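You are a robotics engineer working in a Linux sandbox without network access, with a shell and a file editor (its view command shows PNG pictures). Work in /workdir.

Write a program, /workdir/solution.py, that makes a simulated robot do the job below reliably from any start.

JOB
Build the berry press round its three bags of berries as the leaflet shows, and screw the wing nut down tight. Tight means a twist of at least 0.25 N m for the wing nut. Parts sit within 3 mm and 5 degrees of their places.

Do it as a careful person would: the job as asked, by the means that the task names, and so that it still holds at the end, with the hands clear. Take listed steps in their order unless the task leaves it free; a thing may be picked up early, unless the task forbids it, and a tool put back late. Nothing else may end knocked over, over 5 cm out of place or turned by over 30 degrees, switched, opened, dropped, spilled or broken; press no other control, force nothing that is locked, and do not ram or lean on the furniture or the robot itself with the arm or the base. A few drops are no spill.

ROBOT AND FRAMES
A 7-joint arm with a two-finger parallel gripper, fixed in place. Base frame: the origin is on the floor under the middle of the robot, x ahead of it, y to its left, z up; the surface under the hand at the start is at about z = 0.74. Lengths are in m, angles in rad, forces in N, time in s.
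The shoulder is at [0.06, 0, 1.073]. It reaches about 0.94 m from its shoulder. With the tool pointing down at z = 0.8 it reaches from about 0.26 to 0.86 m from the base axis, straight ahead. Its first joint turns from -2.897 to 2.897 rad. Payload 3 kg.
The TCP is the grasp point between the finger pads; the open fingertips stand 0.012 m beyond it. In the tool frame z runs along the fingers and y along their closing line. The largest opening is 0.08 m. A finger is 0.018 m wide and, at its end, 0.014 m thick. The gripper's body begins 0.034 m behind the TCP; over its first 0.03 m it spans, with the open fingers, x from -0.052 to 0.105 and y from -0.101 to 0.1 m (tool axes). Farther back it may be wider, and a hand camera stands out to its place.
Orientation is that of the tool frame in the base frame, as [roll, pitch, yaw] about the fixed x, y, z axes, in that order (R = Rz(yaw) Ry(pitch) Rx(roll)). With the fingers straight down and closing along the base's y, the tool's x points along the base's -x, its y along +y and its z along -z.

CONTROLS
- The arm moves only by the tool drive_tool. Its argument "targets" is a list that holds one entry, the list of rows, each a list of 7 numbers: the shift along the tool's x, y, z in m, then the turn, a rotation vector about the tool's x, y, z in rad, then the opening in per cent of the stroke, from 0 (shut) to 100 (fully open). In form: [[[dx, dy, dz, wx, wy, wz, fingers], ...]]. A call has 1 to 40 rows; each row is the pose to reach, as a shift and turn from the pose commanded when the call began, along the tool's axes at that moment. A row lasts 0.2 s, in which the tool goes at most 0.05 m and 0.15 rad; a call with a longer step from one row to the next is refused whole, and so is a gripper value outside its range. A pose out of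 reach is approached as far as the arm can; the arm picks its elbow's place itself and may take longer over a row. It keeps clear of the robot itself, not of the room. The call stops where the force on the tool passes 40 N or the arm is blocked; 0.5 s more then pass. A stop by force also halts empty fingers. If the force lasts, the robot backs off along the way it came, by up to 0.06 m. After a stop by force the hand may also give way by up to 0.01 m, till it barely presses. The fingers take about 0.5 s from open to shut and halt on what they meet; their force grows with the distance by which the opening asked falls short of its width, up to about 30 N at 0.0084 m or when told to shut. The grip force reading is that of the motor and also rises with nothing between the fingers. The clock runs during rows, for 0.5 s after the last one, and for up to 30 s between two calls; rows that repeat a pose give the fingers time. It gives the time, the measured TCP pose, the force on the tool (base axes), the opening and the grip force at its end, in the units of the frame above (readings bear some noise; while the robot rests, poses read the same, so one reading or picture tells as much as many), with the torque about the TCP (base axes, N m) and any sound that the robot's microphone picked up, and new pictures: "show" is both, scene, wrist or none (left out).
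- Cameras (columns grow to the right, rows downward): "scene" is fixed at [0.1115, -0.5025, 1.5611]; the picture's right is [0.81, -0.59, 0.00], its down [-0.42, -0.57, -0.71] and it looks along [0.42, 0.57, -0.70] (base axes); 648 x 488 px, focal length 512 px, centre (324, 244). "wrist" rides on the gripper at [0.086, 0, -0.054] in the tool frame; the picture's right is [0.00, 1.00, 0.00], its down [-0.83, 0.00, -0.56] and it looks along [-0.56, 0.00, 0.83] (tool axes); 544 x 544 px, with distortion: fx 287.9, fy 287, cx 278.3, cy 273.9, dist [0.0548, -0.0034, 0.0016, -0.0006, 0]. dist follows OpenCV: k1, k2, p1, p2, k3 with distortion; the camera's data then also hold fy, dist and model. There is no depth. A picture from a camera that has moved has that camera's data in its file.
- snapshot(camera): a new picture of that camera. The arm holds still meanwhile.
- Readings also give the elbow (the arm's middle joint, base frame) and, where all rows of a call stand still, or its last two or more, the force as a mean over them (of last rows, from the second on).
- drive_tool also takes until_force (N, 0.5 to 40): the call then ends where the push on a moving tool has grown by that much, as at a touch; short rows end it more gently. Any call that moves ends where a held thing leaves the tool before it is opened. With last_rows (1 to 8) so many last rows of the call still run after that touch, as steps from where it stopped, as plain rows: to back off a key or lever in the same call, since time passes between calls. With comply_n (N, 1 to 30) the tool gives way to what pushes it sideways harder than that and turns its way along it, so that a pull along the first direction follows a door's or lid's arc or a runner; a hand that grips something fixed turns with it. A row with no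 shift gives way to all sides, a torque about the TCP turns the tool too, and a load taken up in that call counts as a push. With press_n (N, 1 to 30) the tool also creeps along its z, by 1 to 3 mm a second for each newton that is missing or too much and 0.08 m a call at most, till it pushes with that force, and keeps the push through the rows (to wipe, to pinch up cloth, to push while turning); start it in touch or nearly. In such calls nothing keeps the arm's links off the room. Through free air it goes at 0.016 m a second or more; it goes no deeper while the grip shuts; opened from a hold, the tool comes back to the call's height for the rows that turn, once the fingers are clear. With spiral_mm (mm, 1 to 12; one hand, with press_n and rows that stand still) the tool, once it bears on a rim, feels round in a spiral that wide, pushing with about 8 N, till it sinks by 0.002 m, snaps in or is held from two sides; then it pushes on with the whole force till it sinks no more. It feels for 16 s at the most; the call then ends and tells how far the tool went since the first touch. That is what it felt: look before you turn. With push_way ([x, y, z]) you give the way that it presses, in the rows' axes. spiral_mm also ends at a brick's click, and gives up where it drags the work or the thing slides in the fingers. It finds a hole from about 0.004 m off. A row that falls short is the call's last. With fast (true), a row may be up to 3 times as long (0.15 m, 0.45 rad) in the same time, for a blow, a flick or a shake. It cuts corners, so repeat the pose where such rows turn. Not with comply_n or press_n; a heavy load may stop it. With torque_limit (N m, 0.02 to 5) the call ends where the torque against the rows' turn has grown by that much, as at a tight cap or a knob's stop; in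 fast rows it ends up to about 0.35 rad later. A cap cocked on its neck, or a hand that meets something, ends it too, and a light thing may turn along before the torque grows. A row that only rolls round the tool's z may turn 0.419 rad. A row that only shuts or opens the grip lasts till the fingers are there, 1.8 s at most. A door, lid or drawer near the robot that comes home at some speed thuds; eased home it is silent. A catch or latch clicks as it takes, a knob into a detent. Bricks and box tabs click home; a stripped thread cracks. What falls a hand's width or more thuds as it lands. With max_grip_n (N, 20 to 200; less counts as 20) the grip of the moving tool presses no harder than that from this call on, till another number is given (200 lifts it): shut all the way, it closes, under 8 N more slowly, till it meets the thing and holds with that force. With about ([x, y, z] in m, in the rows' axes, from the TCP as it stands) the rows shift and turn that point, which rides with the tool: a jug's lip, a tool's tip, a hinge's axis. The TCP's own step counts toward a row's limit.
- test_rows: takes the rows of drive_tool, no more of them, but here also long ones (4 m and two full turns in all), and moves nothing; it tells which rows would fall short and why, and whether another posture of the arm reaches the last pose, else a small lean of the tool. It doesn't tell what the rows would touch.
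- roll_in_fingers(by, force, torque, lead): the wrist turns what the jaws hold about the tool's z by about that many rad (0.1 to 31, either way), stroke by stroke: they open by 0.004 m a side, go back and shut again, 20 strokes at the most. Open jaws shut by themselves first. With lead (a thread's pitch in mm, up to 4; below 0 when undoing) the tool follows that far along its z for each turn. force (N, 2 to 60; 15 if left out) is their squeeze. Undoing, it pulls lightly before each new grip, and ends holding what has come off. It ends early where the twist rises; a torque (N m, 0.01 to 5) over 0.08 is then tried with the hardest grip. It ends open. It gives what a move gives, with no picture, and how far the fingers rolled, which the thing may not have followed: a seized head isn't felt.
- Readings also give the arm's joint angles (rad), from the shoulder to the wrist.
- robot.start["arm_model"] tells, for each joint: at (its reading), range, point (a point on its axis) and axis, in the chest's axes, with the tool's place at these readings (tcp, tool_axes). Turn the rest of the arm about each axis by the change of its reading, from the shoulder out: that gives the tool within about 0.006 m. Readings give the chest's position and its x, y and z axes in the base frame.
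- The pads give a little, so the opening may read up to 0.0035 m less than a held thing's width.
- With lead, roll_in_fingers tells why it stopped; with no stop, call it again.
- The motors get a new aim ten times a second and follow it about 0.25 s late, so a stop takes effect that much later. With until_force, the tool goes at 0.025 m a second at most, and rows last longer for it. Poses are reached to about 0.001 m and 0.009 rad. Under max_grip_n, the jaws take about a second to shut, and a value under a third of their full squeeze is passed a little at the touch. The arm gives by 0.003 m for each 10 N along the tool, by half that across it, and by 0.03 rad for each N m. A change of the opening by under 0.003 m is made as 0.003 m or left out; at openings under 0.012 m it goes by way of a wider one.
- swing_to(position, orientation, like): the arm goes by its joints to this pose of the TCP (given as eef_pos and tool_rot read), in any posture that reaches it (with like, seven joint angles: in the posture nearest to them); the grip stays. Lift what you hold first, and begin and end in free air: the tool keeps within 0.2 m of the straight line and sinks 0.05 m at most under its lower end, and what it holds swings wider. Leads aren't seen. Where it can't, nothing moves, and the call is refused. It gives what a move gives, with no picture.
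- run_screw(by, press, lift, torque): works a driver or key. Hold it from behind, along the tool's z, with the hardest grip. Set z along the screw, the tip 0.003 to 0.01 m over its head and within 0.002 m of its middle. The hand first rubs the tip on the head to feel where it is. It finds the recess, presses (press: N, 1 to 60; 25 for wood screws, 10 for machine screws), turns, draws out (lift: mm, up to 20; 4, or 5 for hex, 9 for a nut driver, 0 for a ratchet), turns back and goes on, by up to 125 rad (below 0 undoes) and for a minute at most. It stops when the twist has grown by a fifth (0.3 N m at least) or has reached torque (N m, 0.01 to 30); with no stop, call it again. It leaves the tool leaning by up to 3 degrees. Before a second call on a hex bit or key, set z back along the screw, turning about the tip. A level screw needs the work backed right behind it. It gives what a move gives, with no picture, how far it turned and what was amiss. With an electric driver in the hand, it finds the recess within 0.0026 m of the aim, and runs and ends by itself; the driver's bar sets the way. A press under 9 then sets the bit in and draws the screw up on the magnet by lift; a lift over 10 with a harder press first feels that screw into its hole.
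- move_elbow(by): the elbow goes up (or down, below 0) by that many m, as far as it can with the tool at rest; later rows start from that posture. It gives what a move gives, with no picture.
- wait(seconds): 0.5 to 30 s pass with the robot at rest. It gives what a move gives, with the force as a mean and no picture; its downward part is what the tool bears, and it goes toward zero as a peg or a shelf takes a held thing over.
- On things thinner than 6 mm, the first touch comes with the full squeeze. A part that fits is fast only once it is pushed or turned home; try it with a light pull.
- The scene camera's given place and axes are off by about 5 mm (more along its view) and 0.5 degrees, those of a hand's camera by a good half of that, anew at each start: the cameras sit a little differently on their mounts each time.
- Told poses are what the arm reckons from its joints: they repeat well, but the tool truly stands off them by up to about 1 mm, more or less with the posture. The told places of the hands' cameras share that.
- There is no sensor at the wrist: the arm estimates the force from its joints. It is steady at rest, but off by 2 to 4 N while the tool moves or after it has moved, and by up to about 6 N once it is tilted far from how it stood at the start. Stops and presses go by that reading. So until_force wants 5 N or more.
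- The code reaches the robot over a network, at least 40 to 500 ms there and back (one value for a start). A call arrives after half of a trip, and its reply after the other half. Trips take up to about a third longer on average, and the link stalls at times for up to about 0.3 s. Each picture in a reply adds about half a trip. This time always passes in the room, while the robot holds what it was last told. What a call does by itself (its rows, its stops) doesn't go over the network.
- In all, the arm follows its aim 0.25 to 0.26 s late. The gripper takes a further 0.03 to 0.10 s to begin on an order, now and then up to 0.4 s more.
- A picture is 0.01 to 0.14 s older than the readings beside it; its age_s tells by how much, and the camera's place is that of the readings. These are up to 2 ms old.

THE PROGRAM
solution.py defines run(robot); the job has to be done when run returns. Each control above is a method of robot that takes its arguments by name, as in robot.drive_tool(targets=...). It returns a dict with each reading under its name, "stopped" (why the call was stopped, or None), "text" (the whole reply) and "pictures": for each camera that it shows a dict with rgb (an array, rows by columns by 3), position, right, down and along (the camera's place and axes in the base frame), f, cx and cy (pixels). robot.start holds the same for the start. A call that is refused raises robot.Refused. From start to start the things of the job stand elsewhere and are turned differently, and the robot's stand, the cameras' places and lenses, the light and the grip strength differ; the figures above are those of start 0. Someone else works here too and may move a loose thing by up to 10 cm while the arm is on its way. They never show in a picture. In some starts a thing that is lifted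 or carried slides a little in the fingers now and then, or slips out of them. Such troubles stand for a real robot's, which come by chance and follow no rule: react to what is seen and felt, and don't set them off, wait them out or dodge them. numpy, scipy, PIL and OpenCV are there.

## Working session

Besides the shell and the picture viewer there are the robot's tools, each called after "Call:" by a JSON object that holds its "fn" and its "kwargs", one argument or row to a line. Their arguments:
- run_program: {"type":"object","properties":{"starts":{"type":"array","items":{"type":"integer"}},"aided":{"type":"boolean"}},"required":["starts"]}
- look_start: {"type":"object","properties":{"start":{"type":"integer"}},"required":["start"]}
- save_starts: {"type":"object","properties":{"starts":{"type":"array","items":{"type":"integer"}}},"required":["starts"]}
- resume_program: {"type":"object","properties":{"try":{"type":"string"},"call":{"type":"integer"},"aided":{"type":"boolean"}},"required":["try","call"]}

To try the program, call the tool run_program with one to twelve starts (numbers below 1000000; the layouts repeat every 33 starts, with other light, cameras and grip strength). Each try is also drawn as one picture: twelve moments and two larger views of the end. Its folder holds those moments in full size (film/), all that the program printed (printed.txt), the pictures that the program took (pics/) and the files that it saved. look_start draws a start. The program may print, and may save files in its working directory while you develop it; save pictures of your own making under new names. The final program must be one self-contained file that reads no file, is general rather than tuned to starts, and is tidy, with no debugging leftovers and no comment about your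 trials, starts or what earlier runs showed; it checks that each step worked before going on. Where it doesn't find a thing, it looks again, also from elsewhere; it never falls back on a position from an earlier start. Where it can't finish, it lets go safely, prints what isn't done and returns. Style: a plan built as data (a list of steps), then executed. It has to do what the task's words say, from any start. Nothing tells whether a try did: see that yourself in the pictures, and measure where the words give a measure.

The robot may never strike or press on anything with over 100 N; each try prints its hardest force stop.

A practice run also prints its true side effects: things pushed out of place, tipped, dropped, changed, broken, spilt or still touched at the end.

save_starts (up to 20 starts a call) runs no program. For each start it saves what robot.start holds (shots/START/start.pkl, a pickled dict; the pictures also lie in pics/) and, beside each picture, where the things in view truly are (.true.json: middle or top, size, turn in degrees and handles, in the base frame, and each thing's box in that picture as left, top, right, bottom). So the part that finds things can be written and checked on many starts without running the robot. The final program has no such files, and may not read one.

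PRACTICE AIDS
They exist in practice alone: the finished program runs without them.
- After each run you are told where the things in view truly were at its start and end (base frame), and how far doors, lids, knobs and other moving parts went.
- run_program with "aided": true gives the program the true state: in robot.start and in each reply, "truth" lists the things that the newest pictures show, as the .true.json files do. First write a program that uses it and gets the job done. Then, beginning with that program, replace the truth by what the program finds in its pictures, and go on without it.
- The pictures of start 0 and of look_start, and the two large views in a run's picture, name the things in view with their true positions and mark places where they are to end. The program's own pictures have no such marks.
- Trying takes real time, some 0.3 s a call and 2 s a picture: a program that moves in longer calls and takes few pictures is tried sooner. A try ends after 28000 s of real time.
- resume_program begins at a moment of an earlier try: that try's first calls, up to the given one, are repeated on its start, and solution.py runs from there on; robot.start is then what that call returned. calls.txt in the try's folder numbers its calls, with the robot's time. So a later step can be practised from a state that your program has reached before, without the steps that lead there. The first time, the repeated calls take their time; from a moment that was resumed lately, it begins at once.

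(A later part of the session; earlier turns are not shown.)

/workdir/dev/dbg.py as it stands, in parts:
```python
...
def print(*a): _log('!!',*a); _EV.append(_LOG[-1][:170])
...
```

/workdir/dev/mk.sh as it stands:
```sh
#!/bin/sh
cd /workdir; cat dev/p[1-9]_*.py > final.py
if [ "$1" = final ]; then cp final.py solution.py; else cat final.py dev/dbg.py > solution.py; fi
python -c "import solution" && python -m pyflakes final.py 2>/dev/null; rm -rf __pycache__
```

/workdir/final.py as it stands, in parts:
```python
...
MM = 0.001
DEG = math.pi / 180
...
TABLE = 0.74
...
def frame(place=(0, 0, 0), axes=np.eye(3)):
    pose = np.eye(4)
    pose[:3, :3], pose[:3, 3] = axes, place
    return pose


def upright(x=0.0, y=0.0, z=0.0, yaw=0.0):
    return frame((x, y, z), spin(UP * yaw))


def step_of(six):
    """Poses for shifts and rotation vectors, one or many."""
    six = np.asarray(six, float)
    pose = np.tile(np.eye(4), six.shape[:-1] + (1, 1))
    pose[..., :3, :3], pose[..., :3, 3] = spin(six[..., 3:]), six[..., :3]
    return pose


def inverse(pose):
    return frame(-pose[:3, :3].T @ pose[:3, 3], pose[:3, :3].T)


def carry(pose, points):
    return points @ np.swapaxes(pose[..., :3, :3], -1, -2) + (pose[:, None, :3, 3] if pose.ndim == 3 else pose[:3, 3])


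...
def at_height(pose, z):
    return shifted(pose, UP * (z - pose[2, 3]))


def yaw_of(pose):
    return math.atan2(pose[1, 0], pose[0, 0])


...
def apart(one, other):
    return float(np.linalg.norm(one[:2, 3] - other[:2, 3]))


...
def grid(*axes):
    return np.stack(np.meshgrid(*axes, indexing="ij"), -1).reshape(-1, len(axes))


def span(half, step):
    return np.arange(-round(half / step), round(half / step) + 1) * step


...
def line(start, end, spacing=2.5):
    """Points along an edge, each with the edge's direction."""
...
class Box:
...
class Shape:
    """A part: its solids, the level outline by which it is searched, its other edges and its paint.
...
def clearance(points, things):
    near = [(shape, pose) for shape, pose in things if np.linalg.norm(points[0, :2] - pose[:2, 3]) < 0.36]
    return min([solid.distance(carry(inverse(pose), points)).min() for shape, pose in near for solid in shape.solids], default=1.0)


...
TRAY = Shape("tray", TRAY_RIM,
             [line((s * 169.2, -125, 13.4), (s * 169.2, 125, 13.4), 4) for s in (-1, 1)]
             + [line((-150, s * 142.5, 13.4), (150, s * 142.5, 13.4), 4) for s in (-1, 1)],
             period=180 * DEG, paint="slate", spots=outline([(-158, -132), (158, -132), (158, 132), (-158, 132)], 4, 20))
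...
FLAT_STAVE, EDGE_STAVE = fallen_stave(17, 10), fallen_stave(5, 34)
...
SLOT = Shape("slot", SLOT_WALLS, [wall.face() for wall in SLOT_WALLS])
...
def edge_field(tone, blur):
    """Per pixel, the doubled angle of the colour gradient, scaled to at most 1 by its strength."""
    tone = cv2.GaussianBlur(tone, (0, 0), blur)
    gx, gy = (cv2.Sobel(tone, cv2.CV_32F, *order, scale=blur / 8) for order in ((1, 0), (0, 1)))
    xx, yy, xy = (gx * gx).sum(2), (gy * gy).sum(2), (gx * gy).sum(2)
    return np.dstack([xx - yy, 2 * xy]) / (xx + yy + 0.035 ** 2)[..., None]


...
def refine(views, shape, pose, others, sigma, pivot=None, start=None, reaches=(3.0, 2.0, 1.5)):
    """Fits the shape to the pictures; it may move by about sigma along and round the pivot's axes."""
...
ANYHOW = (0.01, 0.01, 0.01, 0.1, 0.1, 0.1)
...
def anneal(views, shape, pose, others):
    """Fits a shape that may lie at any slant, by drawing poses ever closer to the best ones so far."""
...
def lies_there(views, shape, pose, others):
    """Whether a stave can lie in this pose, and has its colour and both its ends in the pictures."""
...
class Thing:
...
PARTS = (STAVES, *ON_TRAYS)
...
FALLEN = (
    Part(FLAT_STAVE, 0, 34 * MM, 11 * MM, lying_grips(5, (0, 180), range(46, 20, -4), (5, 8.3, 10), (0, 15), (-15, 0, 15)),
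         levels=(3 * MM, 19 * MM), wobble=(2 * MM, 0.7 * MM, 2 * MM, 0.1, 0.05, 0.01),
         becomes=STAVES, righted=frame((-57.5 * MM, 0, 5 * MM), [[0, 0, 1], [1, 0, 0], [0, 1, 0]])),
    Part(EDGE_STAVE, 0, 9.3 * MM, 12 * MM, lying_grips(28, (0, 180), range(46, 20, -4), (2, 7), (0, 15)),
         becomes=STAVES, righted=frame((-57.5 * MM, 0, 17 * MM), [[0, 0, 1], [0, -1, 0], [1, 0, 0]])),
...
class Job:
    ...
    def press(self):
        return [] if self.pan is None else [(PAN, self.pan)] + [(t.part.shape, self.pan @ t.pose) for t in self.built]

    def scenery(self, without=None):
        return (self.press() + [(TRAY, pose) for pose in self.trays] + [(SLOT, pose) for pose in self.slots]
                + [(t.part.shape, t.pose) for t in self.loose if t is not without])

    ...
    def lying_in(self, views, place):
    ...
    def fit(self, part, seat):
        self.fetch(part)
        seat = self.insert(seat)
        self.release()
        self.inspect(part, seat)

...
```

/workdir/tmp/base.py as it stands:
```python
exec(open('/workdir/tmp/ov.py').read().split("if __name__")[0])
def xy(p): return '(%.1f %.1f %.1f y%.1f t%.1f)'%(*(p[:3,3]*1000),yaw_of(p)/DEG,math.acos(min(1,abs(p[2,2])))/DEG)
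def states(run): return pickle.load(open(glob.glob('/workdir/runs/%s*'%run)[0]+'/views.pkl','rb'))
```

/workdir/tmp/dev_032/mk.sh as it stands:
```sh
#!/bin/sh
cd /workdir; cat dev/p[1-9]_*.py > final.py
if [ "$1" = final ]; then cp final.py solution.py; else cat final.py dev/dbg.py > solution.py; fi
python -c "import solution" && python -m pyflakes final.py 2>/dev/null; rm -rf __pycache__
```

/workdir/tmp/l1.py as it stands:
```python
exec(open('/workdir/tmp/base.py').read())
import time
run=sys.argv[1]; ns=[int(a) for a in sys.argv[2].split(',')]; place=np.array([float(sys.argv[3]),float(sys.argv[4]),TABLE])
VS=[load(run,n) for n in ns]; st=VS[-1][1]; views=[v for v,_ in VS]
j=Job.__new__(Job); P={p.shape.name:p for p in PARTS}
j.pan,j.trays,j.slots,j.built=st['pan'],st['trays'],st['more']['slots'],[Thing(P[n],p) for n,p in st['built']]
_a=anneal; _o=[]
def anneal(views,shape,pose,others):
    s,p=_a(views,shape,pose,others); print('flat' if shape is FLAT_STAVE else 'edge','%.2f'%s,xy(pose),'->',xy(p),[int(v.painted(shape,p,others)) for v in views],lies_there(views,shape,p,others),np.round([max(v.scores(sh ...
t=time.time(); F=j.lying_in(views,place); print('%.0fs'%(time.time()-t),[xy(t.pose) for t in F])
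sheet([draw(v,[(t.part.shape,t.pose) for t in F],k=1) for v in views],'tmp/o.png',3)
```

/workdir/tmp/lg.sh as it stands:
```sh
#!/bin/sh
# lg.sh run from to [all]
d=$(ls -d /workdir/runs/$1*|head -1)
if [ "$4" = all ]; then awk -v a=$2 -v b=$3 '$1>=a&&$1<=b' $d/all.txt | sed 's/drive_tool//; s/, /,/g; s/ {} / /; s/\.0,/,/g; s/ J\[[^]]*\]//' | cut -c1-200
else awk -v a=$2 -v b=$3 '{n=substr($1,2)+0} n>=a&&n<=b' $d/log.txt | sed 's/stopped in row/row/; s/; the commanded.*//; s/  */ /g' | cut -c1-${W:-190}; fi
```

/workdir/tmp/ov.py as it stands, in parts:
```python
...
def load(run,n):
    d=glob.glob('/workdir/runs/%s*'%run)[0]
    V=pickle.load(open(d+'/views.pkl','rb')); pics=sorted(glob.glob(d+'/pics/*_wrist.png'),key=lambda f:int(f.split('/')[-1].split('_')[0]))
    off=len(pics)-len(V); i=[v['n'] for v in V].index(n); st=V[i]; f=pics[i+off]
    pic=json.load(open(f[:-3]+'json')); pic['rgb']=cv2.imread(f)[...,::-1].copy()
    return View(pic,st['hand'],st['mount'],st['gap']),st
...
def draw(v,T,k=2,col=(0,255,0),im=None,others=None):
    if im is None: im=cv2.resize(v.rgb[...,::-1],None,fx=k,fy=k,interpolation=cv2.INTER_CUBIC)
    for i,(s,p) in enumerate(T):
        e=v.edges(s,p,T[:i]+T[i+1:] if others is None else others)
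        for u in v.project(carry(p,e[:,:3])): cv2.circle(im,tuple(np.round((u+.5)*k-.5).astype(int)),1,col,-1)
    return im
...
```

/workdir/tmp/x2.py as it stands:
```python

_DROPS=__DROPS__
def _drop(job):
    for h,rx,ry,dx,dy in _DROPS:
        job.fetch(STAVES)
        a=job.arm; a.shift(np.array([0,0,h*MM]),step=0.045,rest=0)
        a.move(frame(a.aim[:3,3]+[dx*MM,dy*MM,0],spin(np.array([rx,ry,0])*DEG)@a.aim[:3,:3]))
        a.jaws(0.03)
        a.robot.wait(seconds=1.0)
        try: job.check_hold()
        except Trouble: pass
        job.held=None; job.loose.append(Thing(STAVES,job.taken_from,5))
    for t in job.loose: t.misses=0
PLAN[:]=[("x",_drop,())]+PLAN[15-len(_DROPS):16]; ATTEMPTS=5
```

```bash
cd /workdir && python tmp/l1.py 037_start119 320,322,324 0.4868 0.6108; python - <<'E'
exec(open('/workdir/tmp/base.py').read())
print([v['n'] for v in states('037_start119') if 404<v['n']<470])
E
W=170 tmp/lg.sh 037_start119 410 470 | grep -v "track\|held (" | tail -22
```

```text
edge 0.82 (421.1 617.2 744.0 y172.8 t0.0) -> (419.5 624.7 750.9 y174.9 t16.4) [1, 1, 1] False [1.46 1.47]
edge 0.78 (451.8 613.3 744.0 y172.5 t0.0) -> (441.7 621.1 743.9 y175.7 t17.9) [1, 1, 1] False [-0.82  1.74]
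edge 0.80 (437.2 615.2 744.0 y172.8 t0.0) -> (418.7 623.1 749.6 y175.0 t13.9) [1, 1, 1] False [1.47 1.47]
edge 0.83 (414.0 618.1 744.0 y173.1 t0.0) -> (418.8 621.1 749.5 y175.2 t11.0) [1, 1, 1] False [1.43 1.49]
edge 0.75 (444.1 612.9 744.0 y176.0 t0.0) -> (445.7 626.6 731.2 y173.7 t15.6) [1, 1, 1] False [-0.84  1.7 ]
edge 0.83 (396.3 620.4 744.0 y172.8 t0.0) -> (418.8 621.0 749.7 y175.2 t10.9) [1, 1, 1] False [1.43 1.49]
flat 0.54 (429.9 634.8 743.0 y175.7 t0.0) -> (452.7 640.1 742.4 y173.3 t15.8) [0, 0, 0] False [0.43 0.14]
flat 0.62 (445.3 623.0 743.0 y169.9 t0.0) -> (445.8 613.3 739.4 y168.8 t55.4) [0, 1, 1] False [0.34 0.98]
flat 0.58 (417.8 635.1 743.0 y174.3 t0.0) -> (447.6 633.0 739.3 y172.1 t1.8) [0, 0, 0] False [1.32 0.74]
flat 0.63 (428.4 626.2 743.0 y168.3 t0.0) -> (446.2 613.7 746.1 y172.6 t54.6) [0, 1, 1] False [0.11 1.21]
flat 0.46 (565.4 707.5 759.0 y88.6 t0.0) -> (562.5 718.3 740.1 y89.7 t3.6) [1, 1, 1] True [1.74 1.82]
flat 0.42 (528.6 719.8 743.0 y90.0 t0.0) -> (527.5 717.2 720.2 y90.7 t12.2) [1, 1, 1] False [0.91 1.64]
flat 0.42 (529.4 711.2 743.0 y89.9 t0.0) -> (527.6 716.2 723.8 y90.5 t11.6) [1, 1, 1] False [0.86 1.79]
edge 0.74 (419.1 607.5 744.0 y172.5 t0.0) -> (426.1 626.7 740.4 y172.0 t14.9) [1, 1, 1] False [-0.72  1.47]
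29s []
[406, 408, 410, 412, 414, 416, 418, 420, 422, 424, 426, 428, 430, 432, 434, 436, 438, 440, 442, 444, 446, 448, 450, 452, 454, 456, 458, 460, 462, 464, 466, 468]
[442 1165s] anneal 0.59 (448.9 622.5 743.0 y159.2 t0.0) -> (450.6 644.5 745.9 y173.0 t14.9)
[442 1165s] anneal 0.83 (419.8 607.6 744.0 y172.8 t0.0) -> (419.2 621.3 750.1 y175.1 t11.2)
[442 1165s] anneal 0.63 (370.6 546.9 743.0 y87.2 t0.0) -> (390.3 537.4 752.5 y87.4 t60.0)
[442 1165s] anneal 0.78 (435.6 605.1 744.0 y171.4 t0.0) -> (442.3 621.0 744.7 y175.8 t17.5)
[442 1165s] anneal 0.58 (371.1 558.7 743.0 y87.2 t0.0) -> (381.2 537.2 736.5 y88.9 t59.6)
[448 1206s] stock False pan (587.7 221.6 740.0 y-86.4 t0.0) trays ['(561.7 -133.1 740.0 y6.8 t0.0)', '(555.4 507.8 740.0 y-2.2 t0.0)'] ['washer(564 -228 752)', 'hoop(625 
[464 1245s] stock False pan (587.7 221.6 740.0 y-86.4 t0.0) trays ['(562.7 -132.8 740.0 y6.8 t0.0)', '(555.4 507.8 740.0 y-2.2 t0.0)'] ['hoop(625 -80 744)', 'washer(564 -
[464 1245s] !! stand stave 10 in its socket: no stave is to be seen
[470 1290s] anneal 0.74 (421.5 617.1 744.0 y172.9 t0.0) -> (418.3 625.5 733.6 y174.3 t9.0)
[470 1290s] anneal 0.74 (449.1 613.9 744.0 y172.4 t0.0) -> (444.3 622.7 733.8 y172.7 t9.5)
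[470 1290s] anneal 0.72 (438.1 615.0 744.0 y172.8 t0.0) -> (424.0 622.4 743.0 y172.9 t8.5)
[470 1290s] anneal 0.74 (429.2 616.1 744.0 y172.9 t0.0) -> (447.7 622.2 733.7 y172.7 t9.5)
[470 1290s] anneal 0.74 (412.0 618.4 744.0 y173.2 t0.0) -> (426.0 622.6 741.2 y172.2 t8.9)
[470 1290s] anneal 0.74 (397.0 620.1 744.0 y172.9 t0.0) -> (426.0 622.7 740.7 y172.2 t8.9)
[470 1290s] anneal 0.55 (426.1 630.7 759.0 y172.6 t0.0) -> (455.6 635.7 755.1 y174.8 t16.2)
[470 1290s] anneal 0.65 (371.3 558.7 743.0 y87.6 t0.0) -> (390.0 534.1 751.1 y88.0 t59.7)
[470 1290s] anneal 0.52 (417.9 633.9 743.0 y176.5 t0.0) -> (450.2 642.4 731.9 y172.6 t15.6)
[470 1290s] anneal 0.63 (370.8 546.6 743.0 y87.6 t0.0) -> (390.7 544.7 752.4 y87.6 t60.1)
[470 1290s] anneal 0.41 (566.7 708.0 759.0 y90.1 t0.0) -> (569.4 718.9 728.3 y89.7 t4.0)
[470 1290s] anneal 0.52 (448.1 623.6 743.0 y162.7 t0.0) -> (451.5 639.8 743.1 y172.1 t14.4)
[470 1290s] anneal 0.48 (529.6 711.6 743.0 y89.9 t0.0) -> (528.3 719.0 733.2 y89.9 t3.1)
[470 1290s] anneal 0.48 (528.9 720.2 743.0 y90.0 t0.0) -> (528.3 719.1 733.2 y89.9 t3.1)
```

View /workdir/tmp/o.png

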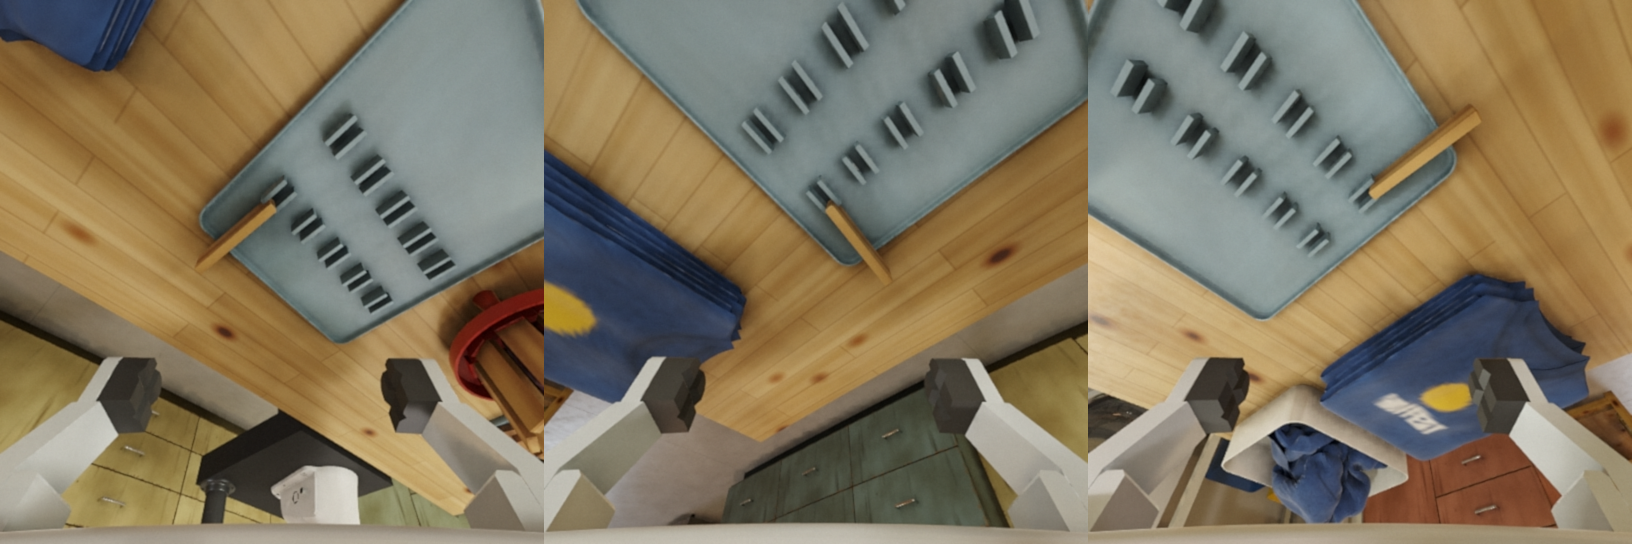

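```bash
cd /workdir && for f in $(grep -l anneal runs/*/log.txt); do echo $f $(grep anneal $f | awk '{print substr($1,2)}' | uniq -c | awk '{printf "%s(%s) ",$2,$1}'); done; cat tmp/drop.py; W=150 tmp/lg.sh 037_start119 470 900 | grep -v "track\|held (" | grep -B1 -A12 "close" | head -40
```

```text
runs/029_start31/log.txt 316(1) 414(1) 418(1) 466(1) 470(1) 488(1) 492(1) 502(1) 506(1) 510(1) 519(1) 545(1) 646(1) 672(1) 676(1) 680(1)
runs/030_start31/log.txt 259(14) 271(14) 281(1) 323(14) 335(14) 347(14) 357(1) 363(14)
runs/031_start31/log.txt 261(14) 271(1) 306(1)
runs/032_start102/log.txt 225(14) 294(14)
runs/032_start105/log.txt 150(14) 201(14) 279(14)
runs/032_start108/log.txt 240(14)
runs/032_start110/log.txt 119(14) 147(14) 187(14)
runs/036_start31/log.txt 259(14) 269(1) 306(1)
runs/037_start119/log.txt 253(14) 324(14) 352(14) 380(14) 410(14) 442(14) 470(14) 500(14) 528(14) 538(1) 542(1) 546(1) 550(1) 556(14) 584(14)
runs/037_start122/log.txt 225(14) 295(1)
# drop.py run call drops : resume with slots rebuilt from the log, drop staves, go on
import sys,re,pickle,glob,subprocess,numpy as np
exec(open('/workdir/final.py').read())
subprocess.run(['/workdir/dev/mk.sh'])
d=glob.glob('/workdir/runs/%s*'%sys.argv[1])[0]; k=int(sys.argv[2]); log=open(d+'/log.txt').read()
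n=int(re.search(r'\[(\d+) \d+s\] STEP stand stave %d in'%k,log).group(1))
st=[v for v in pickle.load(open(d+'/views.pkl','rb')) if v['n']<=n][-1]; st.pop('truth',None)
st['built'].append(('stave',on_ring(69.7*MM,SOCKETS[k-2],FLOOR)))
m=re.findall(r'\[(\d+) \d+s\]   close True stave \(([-\d.]+) ([-\d.]+) ([-\d.]+) y([-\d.]+)',log)
st['more']=dict(slots=[upright(float(x)*MM,float(y)*MM,float(z)*MM,float(a)*DEG) for c,x,y,z,a in m if int(c)<n])
s=open('/workdir/solution.py').read().replace('_RESUME=None','_RESUME=%r'%pickle.dumps((st,'x',n)))+open('/workdir/tmp/x2.py').read().replace('__DROPS__',sys.argv[3])
open('/workdir/solution.py','w').write(s); print('call',n,len(st['built']),[l[0] for l in st['loose']])
[538 1607s] anneal 0.75 (419.5 620.8 750.7 y175.0 t10.7) -> (447.3 614.0 747.9 y175.1 t7.6)
[538 1607s] close True fallen stave (447.3 614.0 747.9 y175.1 t7.6) hand (452.1 613.7 846.4 y-5.0 t10.8)
[542 1616s] anneal 0.87 (447.3 614.0 747.9 y175.1 t7.6) -> (417.9 617.7 751.5 y175.0 t8.7)
[542 1616s] close True fallen stave (417.9 617.7 751.5 y175.0 t8.7) hand (429.3 614.7 850.4 y175.1 t7.5)
[546 1626s] anneal 0.64 (417.9 617.7 751.5 y175.0 t8.7) -> (444.8 621.4 747.5 y175.1 t18.7)
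[546 1626s] close True fallen stave (444.8 621.4 747.5 y175.1 t18.7) hand (451.4 613.0 846.9 y-5.0 t8.8)
[550 1636s] anneal 0.62 (444.8 621.4 747.5 y175.1 t18.7) -> (436.1 630.7 715.1 y175.8 t15.7)
[550 1636s] close True fallen stave (436.1 630.7 715.1 y175.8 t15.7) hand (428.8 616.1 851.0 y171.5 t13.0)
[550 1636s] !! stand stave 10 in its socket: the hand cannot get at the fallen stave
[556 1653s] anneal 0.82 (421.2 617.5 744.0 y172.8 t0.0) -> (419.3 624.8 750.8 y175.0 t16.6)
[556 1653s] anneal 0.74 (450.7 613.7 744.0 y172.4 t0.0) -> (447.7 624.2 734.9 y172.3 t13.2)
[556 1653s] anneal 0.80 (439.0 615.3 744.0 y172.7 t0.0) -> (419.1 622.7 750.2 y174.9 t13.4)
[556 1653s] anneal 0.80 (413.8 618.4 744.0 y173.6 t0.0) -> (419.1 622.7 750.2 y174.9 t13.3)
[556 1653s] anneal 0.55 (417.5 634.8 743.0 y176.9 t0.0) -> (449.7 642.7 736.4 y176.2 t12.5)
[556 1653s] anneal 0.58 (447.0 622.8 743.0 y170.0 t0.0) -> (444.8 612.5 744.2 y170.6 t55.7)
[556 1653s] anneal 0.57 (430.3 634.0 743.0 y177.2 t0.0) -> (447.4 622.4 743.2 y169.9 t27.2)
[556 1653s] anneal 0.58 (427.2 626.5 743.0 y168.0 t0.0) -> (446.5 615.0 742.7 y173.6 t54.5)
[556 1653s] anneal 0.63 (370.5 546.8 743.0 y87.5 t0.0) -> (390.0 537.8 751.8 y87.5 t59.8)
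[556 1653s] anneal 0.44 (565.4 707.6 759.0 y88.6 t0.0) -> (562.7 717.9 740.8 y89.8 t3.3)
[556 1653s] anneal 0.82 (420.9 607.7 744.0 y173.1 t0.0) -> (419.1 621.4 750.4 y175.0 t11.7)
--
[610 1896s] tri stave 0.29 (697.3 227.5 725.1 y95.7 t2.9)
[610 1896s] close False stave (697.3 234.8 744.0 y87.9 t0.0) hand (697.5 234.8 935.0 y-92.2 t0.1)
[610 1896s] !! stand stave 10 in its socket: the stave is not where it was seen
[610 1896s] STEP let go
[611 1898s] !! Not done: stand stave 10 in its socket; push the tray back; put the hoop over the staves; lay the board on the bags; put the block on t
```

```bash
cd /workdir && python tmp/ov.py 037_start119 tmp/o.png 536r 538r 544r 546r; cat tmp/x2.py; for r in 030_start31 031_start31 036_start31 037_start122; do echo $r; grep "close.*fallen\|stood\|!!" runs/$r/log.txt | cut -c1-140; done
```

```text
_DROPS=__DROPS__
def _drop(job):
    for h,rx,ry,dx,dy in _DROPS:
        job.fetch(STAVES)
        a=job.arm; a.shift(np.array([0,0,h*MM]),step=0.045,rest=0)
        a.move(frame(a.aim[:3,3]+[dx*MM,dy*MM,0],spin(np.array([rx,ry,0])*DEG)@a.aim[:3,:3]))
        a.jaws(0.03)
        a.robot.wait(seconds=1.0)
        try: job.check_hold()
        except Trouble: pass
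        job.held=None; job.loose.append(Thing(STAVES,job.taken_from,5))
    for t in job.loose: t.misses=0
PLAN[:]=[("x",_drop,())]+PLAN[15-len(_DROPS):16]; ATTEMPTS=5
030_start31
[253 455s] !! stand stave 9 in its socket: the stave is not where it was seen
[265 508s] !! stand stave 9 in its socket: the hand cannot get at the fallen stave
[281 587s]   close True fallen stave (540.8 480.6 761.7 y45.1 t18.7) hand (527.6 466.4 850.2 y-134.8 t17.5)
[293 615s] stood (458.1 367.8 744.0 y75.9 t0.0)
[317 655s] !! stand stave 10 in its socket: the hand cannot get at the fallen stave
[329 710s] !! stand stave 10 in its socket: the hand cannot get at the fallen stave
[341 768s] !! stand stave 10 in its socket: the hand cannot get at the fallen stave
[357 842s]   close True fallen stave (646.8 573.5 748.7 y110.3 t12.3) hand (658.7 533.9 829.0 y-69.9 t7.6)
[357 842s] !! stand stave 10 in its socket: the hand cannot get at the fallen stave
[369 893s] !! stand stave 10 in its socket: the hand cannot get at the fallen stave
[370 902s] !! Not done: stand stave 10 in its socket
031_start31
[255 458s] !! stand stave 9 in its socket: the stave is not where it was seen
[271 534s]   close True fallen stave (528.2 429.3 760.6 y17.9 t25.1) hand (559.9 442.1 833.7 y17.8 t12.3)
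[286 566s] stood (458.1 372.3 744.0 y56.0 t0.0)
[306 600s]   close True fallen stave (614.7 545.6 763.6 y123.0 t0.0) hand (598.2 569.9 844.2 y123.0 t15.5)
[318 631s] stood (465.1 472.1 744.0 y96.0 t0.0)
[335 659s] !! The press is built and the wing nut is tight.
036_start31
[253 455s] !! stand stave 9 in its socket: the stave is not where it was seen
[269 526s]   close True fallen stave (510.2 443.9 744.0 y176.5 t0.0) hand (551.8 441.3 845.0 y-3.6 t0.4)
[284 557s] stood (340.0 500.0 740.0 y160.0 t0.0)
[306 596s]   close True fallen stave (637.4 592.0 752.9 y143.0 t13.2) hand (616.3 605.8 835.5 y140.0 t13.6)
[318 627s] stood (340.0 500.0 740.0 y70.0 t0.0)
[336 657s] !! The press is built and the wing nut is tight.
037_start122
[62 152s] !! stand bag 3 between the ribs: the fingers missed the bag
[66 158s] !! stand bag 3 between the ribs: the bag is not where it was seen
[215 449s] !! stand stave 7 in its socket: the stave slipped out of the fingers
[219 454s] !! stand stave 7 in its socket: the stave is not where it was seen
[295 646s]   close True fallen stave (661.5 459.0 744.0 y27.8 t0.0) hand (635.6 444.8 829.4 y-152.0 t2.1)
[307 676s] stood (340.0 500.0 740.0 y70.0 t0.0)
[519 1097s] !! The press is built and the wing nut is tight.
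```

View /workdir/tmp/o.png

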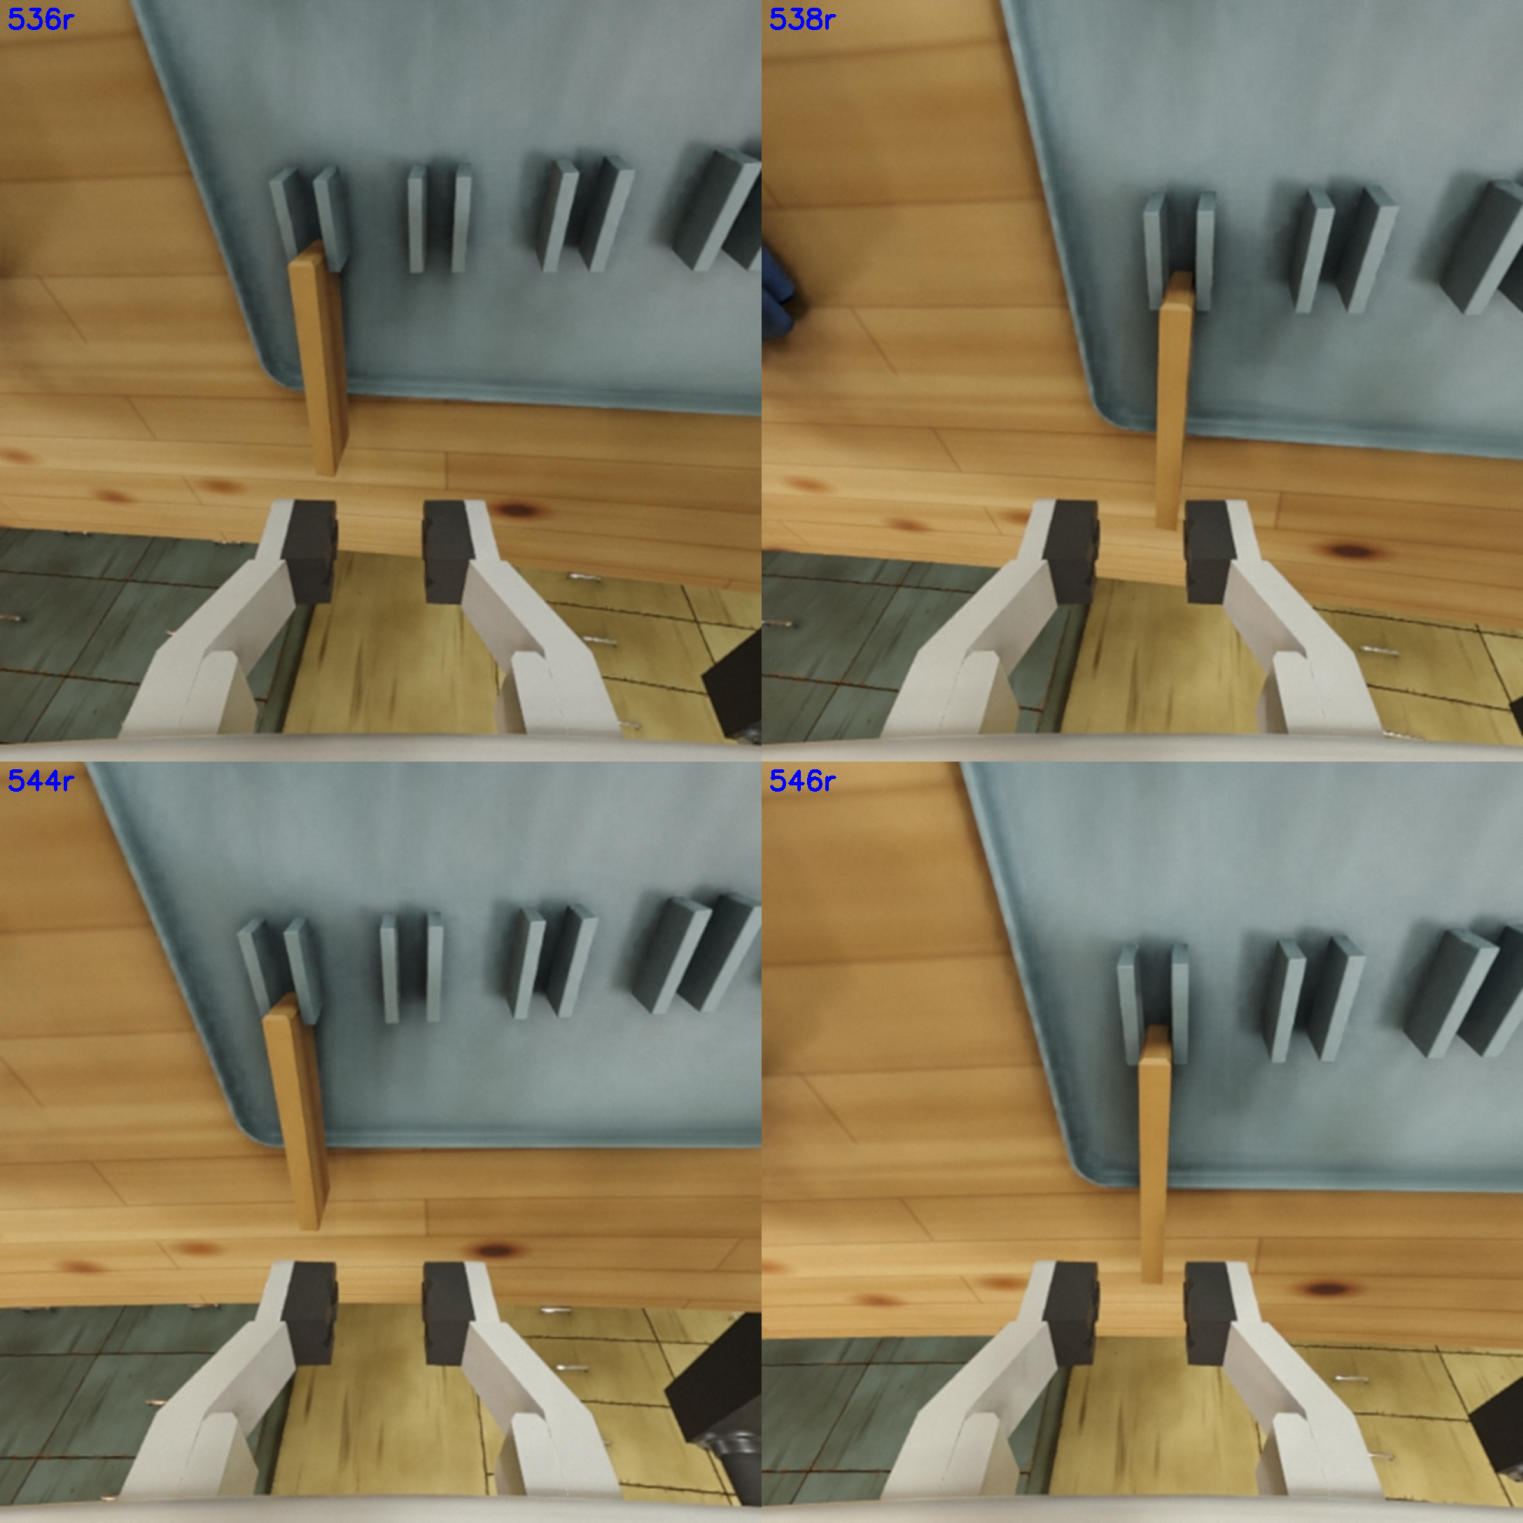

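```bash
cd /workdir && nproc && cp -r dev tmp/dev_037 && cat > tmp/l2.py <<'E'
exec(open('/workdir/tmp/base.py').read())
import time,re,os
from multiprocessing import Pool
if len(sys.argv)>1 and sys.argv[1]!='-': exec(open(sys.argv[1]).read())
def roll(p): return math.degrees(math.asin(p[2,1]))
def pitch(p): return math.degrees(math.asin(p[2,0]))
def d(shape,p):
    c=carry(p,shape.top[:,:3].mean(0)*[0,0,1])*1000; p=p if p[0,0]>0 else p@upright(yaw=math.pi)
    return '%s(%.0f %.0f %.0f y%.0f p%.0f r%.0f)'%('F' if shape is FLAT_STAVE else 'E',*c,yaw_of(p)/DEG,pitch(p),roll(p))
def job(st):
    j=Job.__new__(Job); P={p.shape.name:p for p in PARTS}; j.mirages=[]; j.held=None
    j.pan,j.trays,j.slots,j.built=st['pan'],st['trays'],st['more']['slots'],[Thing(P[n],p) for n,p in st['built']]
    j.loose=[Thing(P[n],p) for n,p in st['loose'] if n in P]
    return j
def far(a):
    run,n=a; VS=[load(run,k) for k in (n-4,n-2,n)]; st=VS[-1][1]; j=job(st); t=time.process_time()
    place=at_height(st['more']['dropped_at'],TABLE)[:3,3]; views=[v for v,_ in VS]
    F=j.lying_in(views,place); fixed=j.press()+[(TRAY,p) for p in j.trays]+[(SLOT,p) for p in j.slots]
    cv2.imwrite('/workdir/tmp/f_%s_%d.png'%a,np.hstack([draw(v,[(t.part.shape,t.pose) for t in F],k=1) for v in views]))
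    return '%s %d %.0fs '%(run,n,time.process_time()-t)+' '.join(d(t.part.shape,t.pose)+' %.2f'%refine(views,t.part.shape,t.pose,fixed,[1e-6]*6)[1] for t in F)
def near(a):
    run,n=a; VS=[load(run,k) for k in (n-2,n)]; st=VS[-1][1]; j=job(st); views=[v for v,_ in VS]
    nm,p=min(((nm,p) for nm,p in st['loose'] if nm.startswith('fallen')),key=lambda x:apart(x[1],st['hand']))
    shape=FLAT_STAVE if nm.endswith('0') else EDGE_STAVE
    s,q=anneal(views,shape,p,j.scenery())
    cv2.imwrite('/workdir/tmp/n_%s_%d.png'%a,np.hstack([draw(v,[(shape,q)],k=1) for v in views]))
    return '%s %d '%(run,n)+d(shape,p)+' -> '+d(shape,q)+' %.2f'%s
FAR=[('030_start31',n) for n in (259,271,323,347)]+[('031_start31',261),('036_start31',259),('037_start122',225)]+[('037_start119',n) for n in (253,324,352,470)]+[('032_start102',225),('032_start105',150),('032_start108',240),('032_start110',119)]
NEAR=[('037_start119',n) for n in (538,542,546,550)]+[('030_start31',281),('030_start31',357),('031_start31',271),('031_start31',306),('036_start31',269),('036_start31',306),('037_start122',295)]
if __name__=='__main__':
    cv2.setNumThreads(1)
    with Pool(os.cpu_count()) as P:
        if 'f' in sys.argv[2]: print('\n'.join(P.map(far,FAR,1)))
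        if 'n' in sys.argv[2]: print('\n'.join(P.map(near,NEAR,1)))
E
export OMP_NUM_THREADS=1 OPENBLAS_NUM_THREADS=1; time python tmp/l2.py - fn
```

```text
2
030_start31 259 30s F(543 482 771 y45 p-17 r1) 0.87 F(647 571 764 y-70 p-7 r-15) 0.76
030_start31 271 30s F(543 482 771 y45 p-17 r1) 0.86 F(647 571 764 y-70 p-7 r-14) 0.75
030_start31 323 30s F(647 571 764 y-70 p-7 r-13) 0.76
030_start31 347 30s F(646 570 761 y-70 p-7 r3) 0.80
031_start31 261 34s F(615 546 774 y-57 p-0 r0) 0.85 F(528 433 770 y18 p-11 r-20) 0.82
036_start31 259 32s E(510 444 779 y-4 p0 r0) 0.91 F(638 589 763 y-37 p-6 r10) 0.83
037_start122 225 32s F(663 459 755 y28 p0 r-2) 0.93
037_start119 253 32s 
037_start119 324 33s 
037_start119 352 32s 
037_start119 470 34s 
032_start102 225 32s 
032_start105 150 33s 
032_start108 240 31s 
032_start110 119 32s 
037_start119 538 E(423 616 784 y-5 p-7 r8) -> E(452 613 782 y-5 p-7 r1) 0.75
037_start119 542 E(452 613 782 y-5 p-7 r1) -> E(423 616 785 y-5 p-8 r3) 0.87
037_start119 546 E(423 616 785 y-5 p-8 r3) -> E(452 613 780 y-5 p-13 r13) 0.64
037_start119 550 E(452 613 780 y-5 p-13 r13) -> E(444 627 748 y-4 p-15 r5) 0.62
030_start31 281 F(543 482 771 y45 p-17 r1) -> F(543 483 771 y45 p-19 r-0) 0.91
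030_start31 357 F(646 570 761 y-70 p-7 r3) -> F(646 572 759 y-70 p-7 r10) 0.79
031_start31 271 F(528 433 770 y18 p-11 r-20) -> F(529 434 770 y18 p-11 r-22) 0.75
031_start31 306 F(615 546 774 y-57 p-0 r0) -> F(615 546 774 y-57 p-1 r1) 0.91
036_start31 269 E(510 444 779 y-4 p0 r0) -> E(509 444 779 y-4 p1 r0) 0.91
036_start31 306 F(638 589 763 y-37 p-6 r10) -> F(637 590 763 y-37 p-7 r11) 0.90
037_start122 295 F(663 459 755 y28 p0 r-2) -> F(661 458 756 y28 p-0 r0) 0.91
real	4m24.826s
user	7m12.461s
sys	0m55.811s
```

```bash
cd /workdir && cat > tmp/vA.py <<'E'
def fallen_stave(half, height):
    box = Box((-57, 57), (-half, half), (0, height))
    sides = [line((-57, y, z), (57, y, z), 3) for z in (height, 0) for y in (-half, half)]
    ends = [line((x, -0.8 * half, z), (x, 0.8 * half, z), half / 9) for z in (height, 0) for x in (-57, 57)]
    return Shape("fallen stave", [box], sides[:2] + ends[:2], sides[2:] + [end[::2] for end in ends[2:]], period=180 * DEG, paint="wood",
                 spots=grid(span(50, 10), (-0.6 * half, 0, 0.6 * half), [height]) * MM)
FLAT_STAVE, EDGE_STAVE = fallen_stave(17, 10), fallen_stave(5, 34)
FALLEN[0].shape,FALLEN[1].shape=FLAT_STAVE, EDGE_STAVE
E
export OMP_NUM_THREADS=1 OPENBLAS_NUM_THREADS=1; time python tmp/l2.py tmp/vA.py nf
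```

```text
030_start31 259 34s F(543 482 770 y45 p-17 r3) 0.88 F(647 571 762 y-70 p-8 r-8) 0.79
030_start31 271 34s F(543 482 770 y45 p-17 r3) 0.88 F(647 571 762 y-70 p-8 r-8) 0.78
030_start31 323 32s F(647 571 764 y-70 p-7 r-13) 0.78
030_start31 347 32s F(647 571 763 y-70 p-8 r-7) 0.79
031_start31 261 30s F(615 545 774 y-57 p-1 r0) 0.86 F(528 433 770 y18 p-10 r-13) 0.84
036_start31 259 33s E(510 444 778 y-4 p-1 r0) 0.88 F(638 589 763 y-37 p-6 r11) 0.84
037_start122 225 28s F(663 459 754 y28 p0 r-2) 0.94
037_start119 253 28s 
037_start119 324 25s 
037_start119 352 26s 
037_start119 470 24s 
032_start102 225 24s 
032_start105 150 23s 
032_start108 240 24s 
032_start110 119 24s 
037_start119 538 E(423 616 784 y-5 p-7 r8) -> E(424 615 785 y-5 p-7 r1) 0.78
037_start119 542 E(452 613 782 y-5 p-7 r1) -> E(421 616 785 y-5 p-7 r3) 0.83
037_start119 546 E(423 616 785 y-5 p-8 r3) -> E(424 615 785 y-5 p-7 r-0) 0.79
037_start119 550 E(452 613 780 y-5 p-13 r13) -> E(422 616 785 y-5 p-8 r-1) 0.87
030_start31 281 F(543 482 771 y45 p-17 r1) -> F(543 483 771 y45 p-19 r-0) 0.92
030_start31 357 F(646 570 761 y-70 p-7 r3) -> F(646 569 761 y-70 p-6 r3) 0.85
031_start31 271 F(528 433 770 y18 p-11 r-20) -> F(529 434 770 y18 p-11 r-22) 0.76
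031_start31 306 F(615 546 774 y-57 p-0 r0) -> F(615 545 774 y-57 p-1 r1) 0.91
036_start31 269 E(510 444 779 y-4 p0 r0) -> E(512 443 764 y-4 p-19 r5) 0.67
036_start31 306 F(638 589 763 y-37 p-6 r10) -> F(637 590 762 y-37 p-7 r12) 0.90
037_start122 295 F(663 459 755 y28 p0 r-2) -> F(662 459 756 y28 p-1 r1) 0.91
real	3m49.319s
user	6m23.911s
sys	0m46.026s
```

```bash
cd /workdir && cat tmp/vA.py > tmp/vB.py && cat >> tmp/vB.py <<'E'
def anneal(views, shape, pose, others):
    draw, spread = np.random.default_rng(0), np.array([10 * MM, 8 * MM, 12 * MM, 0.25, 0.25, 0.08])
    local = frame(-shape.top[:, :3].mean(0))
    pivot, best = pose @ inverse(local), np.zeros((1, 6))
    fields = [edge_field(view.tone, 5.0) * view.free[..., None] + view.soft for view in views]
    for share in (1.0, 0.6, 0.4, 0.3, 0.2, 0.14, 0.1, 0.06, 0.04):
        offsets = best[draw.integers(len(best), size=2000)] + share * spread * draw.normal(size=(2000, 6))
        edges = [view.edges(shape, pivot @ step_of(best[0]) @ local, others)[::2] for view in views]
        poses = pivot @ step_of(offsets) @ local
        scores = sum(view.scores(seen, poses, field if share > 0.15 else view.soft)
                     for view, seen, field in zip(views, edges, fields) if len(seen))
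        best = offsets[np.argsort(0.15 * len(views) * np.abs(poses[:, 2, 1]) - scores)[:40]]
    fits = [refine(views, shape, start @ local, others, ANYHOW, start)[::-1] for start in (pivot, pivot @ step_of(best[0]))]
    s,p= max(fits, key=lambda fit: fit[0] - 0.15 * abs(fit[1][2, 1]))
    if os.environ.get('V'): print(d(shape,pose),[('%.2f'%s,d(shape,p)) for s,p in fits],lies_there(views,shape,p,others),'%.1f'%(1000*min(min(clearance(carry(a[1], a[0].hull), [b]) for a, b in (((shape,p), o), (o, (shape,p)))) for o in others)))
    return s,p
E
sed -i "s/        if 'n' in sys.argv\[2\]/        if 'o' in sys.argv[2]: print(far(('037_start119',324)))\n&/" tmp/l2.py
export OMP_NUM_THREADS=1 OPENBLAS_NUM_THREADS=1; V=1 python tmp/l2.py tmp/vB.py o; python tmp/l2.py tmp/vB.py n
```

```text
E(421 617 778 y-7 p-0 r-0) [('0.77', 'E(423 616 783 y-5 p-8 r-0)'), ('0.79', 'E(423 616 783 y-5 p-8 r8)')] True -0.6
E(452 613 778 y-8 p-0 r-0) [('0.64', 'E(451 613 780 y-6 p-7 r-0)'), ('0.67', 'E(446 622 749 y-7 p-2 r-2)')] False -4.6
E(437 615 778 y-7 p-0 r-0) [('0.55', 'E(438 614 782 y-5 p-6 r-0)'), ('0.79', 'E(423 616 783 y-5 p-8 r8)')] False -3.1
F(373 559 769 y88 p0 r0) [('0.55', 'F(373 561 768 y88 p-6 r4)'), ('0.51', 'F(373 562 757 y87 p0 r6)')] False -1.6
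E(411 615 778 y-3 p-0 r0) [('0.54', 'E(414 616 782 y-4 p-1 r0)'), ('0.77', 'E(423 616 783 y-5 p-8 r11)')] False -4.6
F(430 635 753 y-7 p0 r-0) [('0.49', 'F(428 634 753 y-7 p9 r3)'), ('0.55', 'F(454 641 757 y-3 p-6 r-7)')] False -5.0
F(428 626 753 y-14 p0 r0) [('0.43', 'F(428 627 752 y-15 p6 r2)'), ('0.60', 'F(449 633 749 y-7 p-5 r3)')] False -2.8
F(565 708 769 y89 p0 r0) [('0.30', 'F(566 708 768 y88 p2 r1)'), ('0.40', 'F(562 718 748 y90 p-0 r-20)')] False 9.8
F(529 715 753 y90 p0 r0) [('0.38', 'F(529 716 751 y90 p1 r3)'), ('0.46', 'F(529 720 744 y90 p3 r3)')] False 10.5
F(416 636 753 y-6 p0 r0) [('0.44', 'F(418 636 755 y-7 p3 r4)'), ('0.56', 'F(451 643 753 y-6 p-2 r-6)')] False -2.6
F(450 625 753 y-21 p0 r0) [('0.49', 'F(449 625 753 y-20 p2 r3)'), ('0.50', 'F(449 623 755 y-18 p-2 r7)')] False -4.4
F(422 633 769 y-7 p0 r0) [('0.42', 'F(421 632 769 y-7 p1 r9)'), ('0.57', 'F(452 643 752 y-6 p2 r-5)')] False -1.8
E(451 605 778 y3 p-0 r-0) [('0.48', 'E(450 605 781 y1 p3 r3)'), ('0.60', 'E(448 609 760 y1 p5 r13)')] False -3.7
F(408 634 769 y-7 p-0 r0) [('0.42', 'F(411 634 767 y-5 p-7 r8)'), ('0.48', 'F(430 650 742 y-6 p-3 r0)')] False -3.8
037_start119 324 28s E(423 616 783 y-5 p-8 r-0) 0.77
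037_start119 538 E(423 616 784 y-5 p-7 r8) -> E(424 615 785 y-5 p-7 r1) 0.78
037_start119 542 E(452 613 782 y-5 p-7 r1) -> E(421 616 785 y-5 p-7 r3) 0.83
037_start119 546 E(423 616 785 y-5 p-8 r3) -> E(424 615 785 y-5 p-7 r-0) 0.79
037_start119 550 E(452 613 780 y-5 p-13 r13) -> E(433 628 751 y-6 p-1 r5) 0.66
030_start31 281 F(543 482 771 y45 p-17 r1) -> F(543 483 771 y45 p-19 r-0) 0.92
030_start31 357 F(646 570 761 y-70 p-7 r3) -> F(646 569 761 y-70 p-6 r3) 0.85
031_start31 271 F(528 433 770 y18 p-11 r-20) -> F(528 431 769 y18 p-11 r-11) 0.77
031_start31 306 F(615 546 774 y-57 p-0 r0) -> F(615 546 774 y-57 p-1 r0) 0.91
036_start31 269 E(510 444 779 y-4 p0 r0) -> E(511 444 779 y-4 p0 r0) 0.86
036_start31 306 F(638 589 763 y-37 p-6 r10) -> F(637 590 762 y-37 p-7 r11) 0.90
037_start122 295 F(663 459 755 y28 p0 r-2) -> F(661 458 756 y28 p-0 r1) 0.93
```

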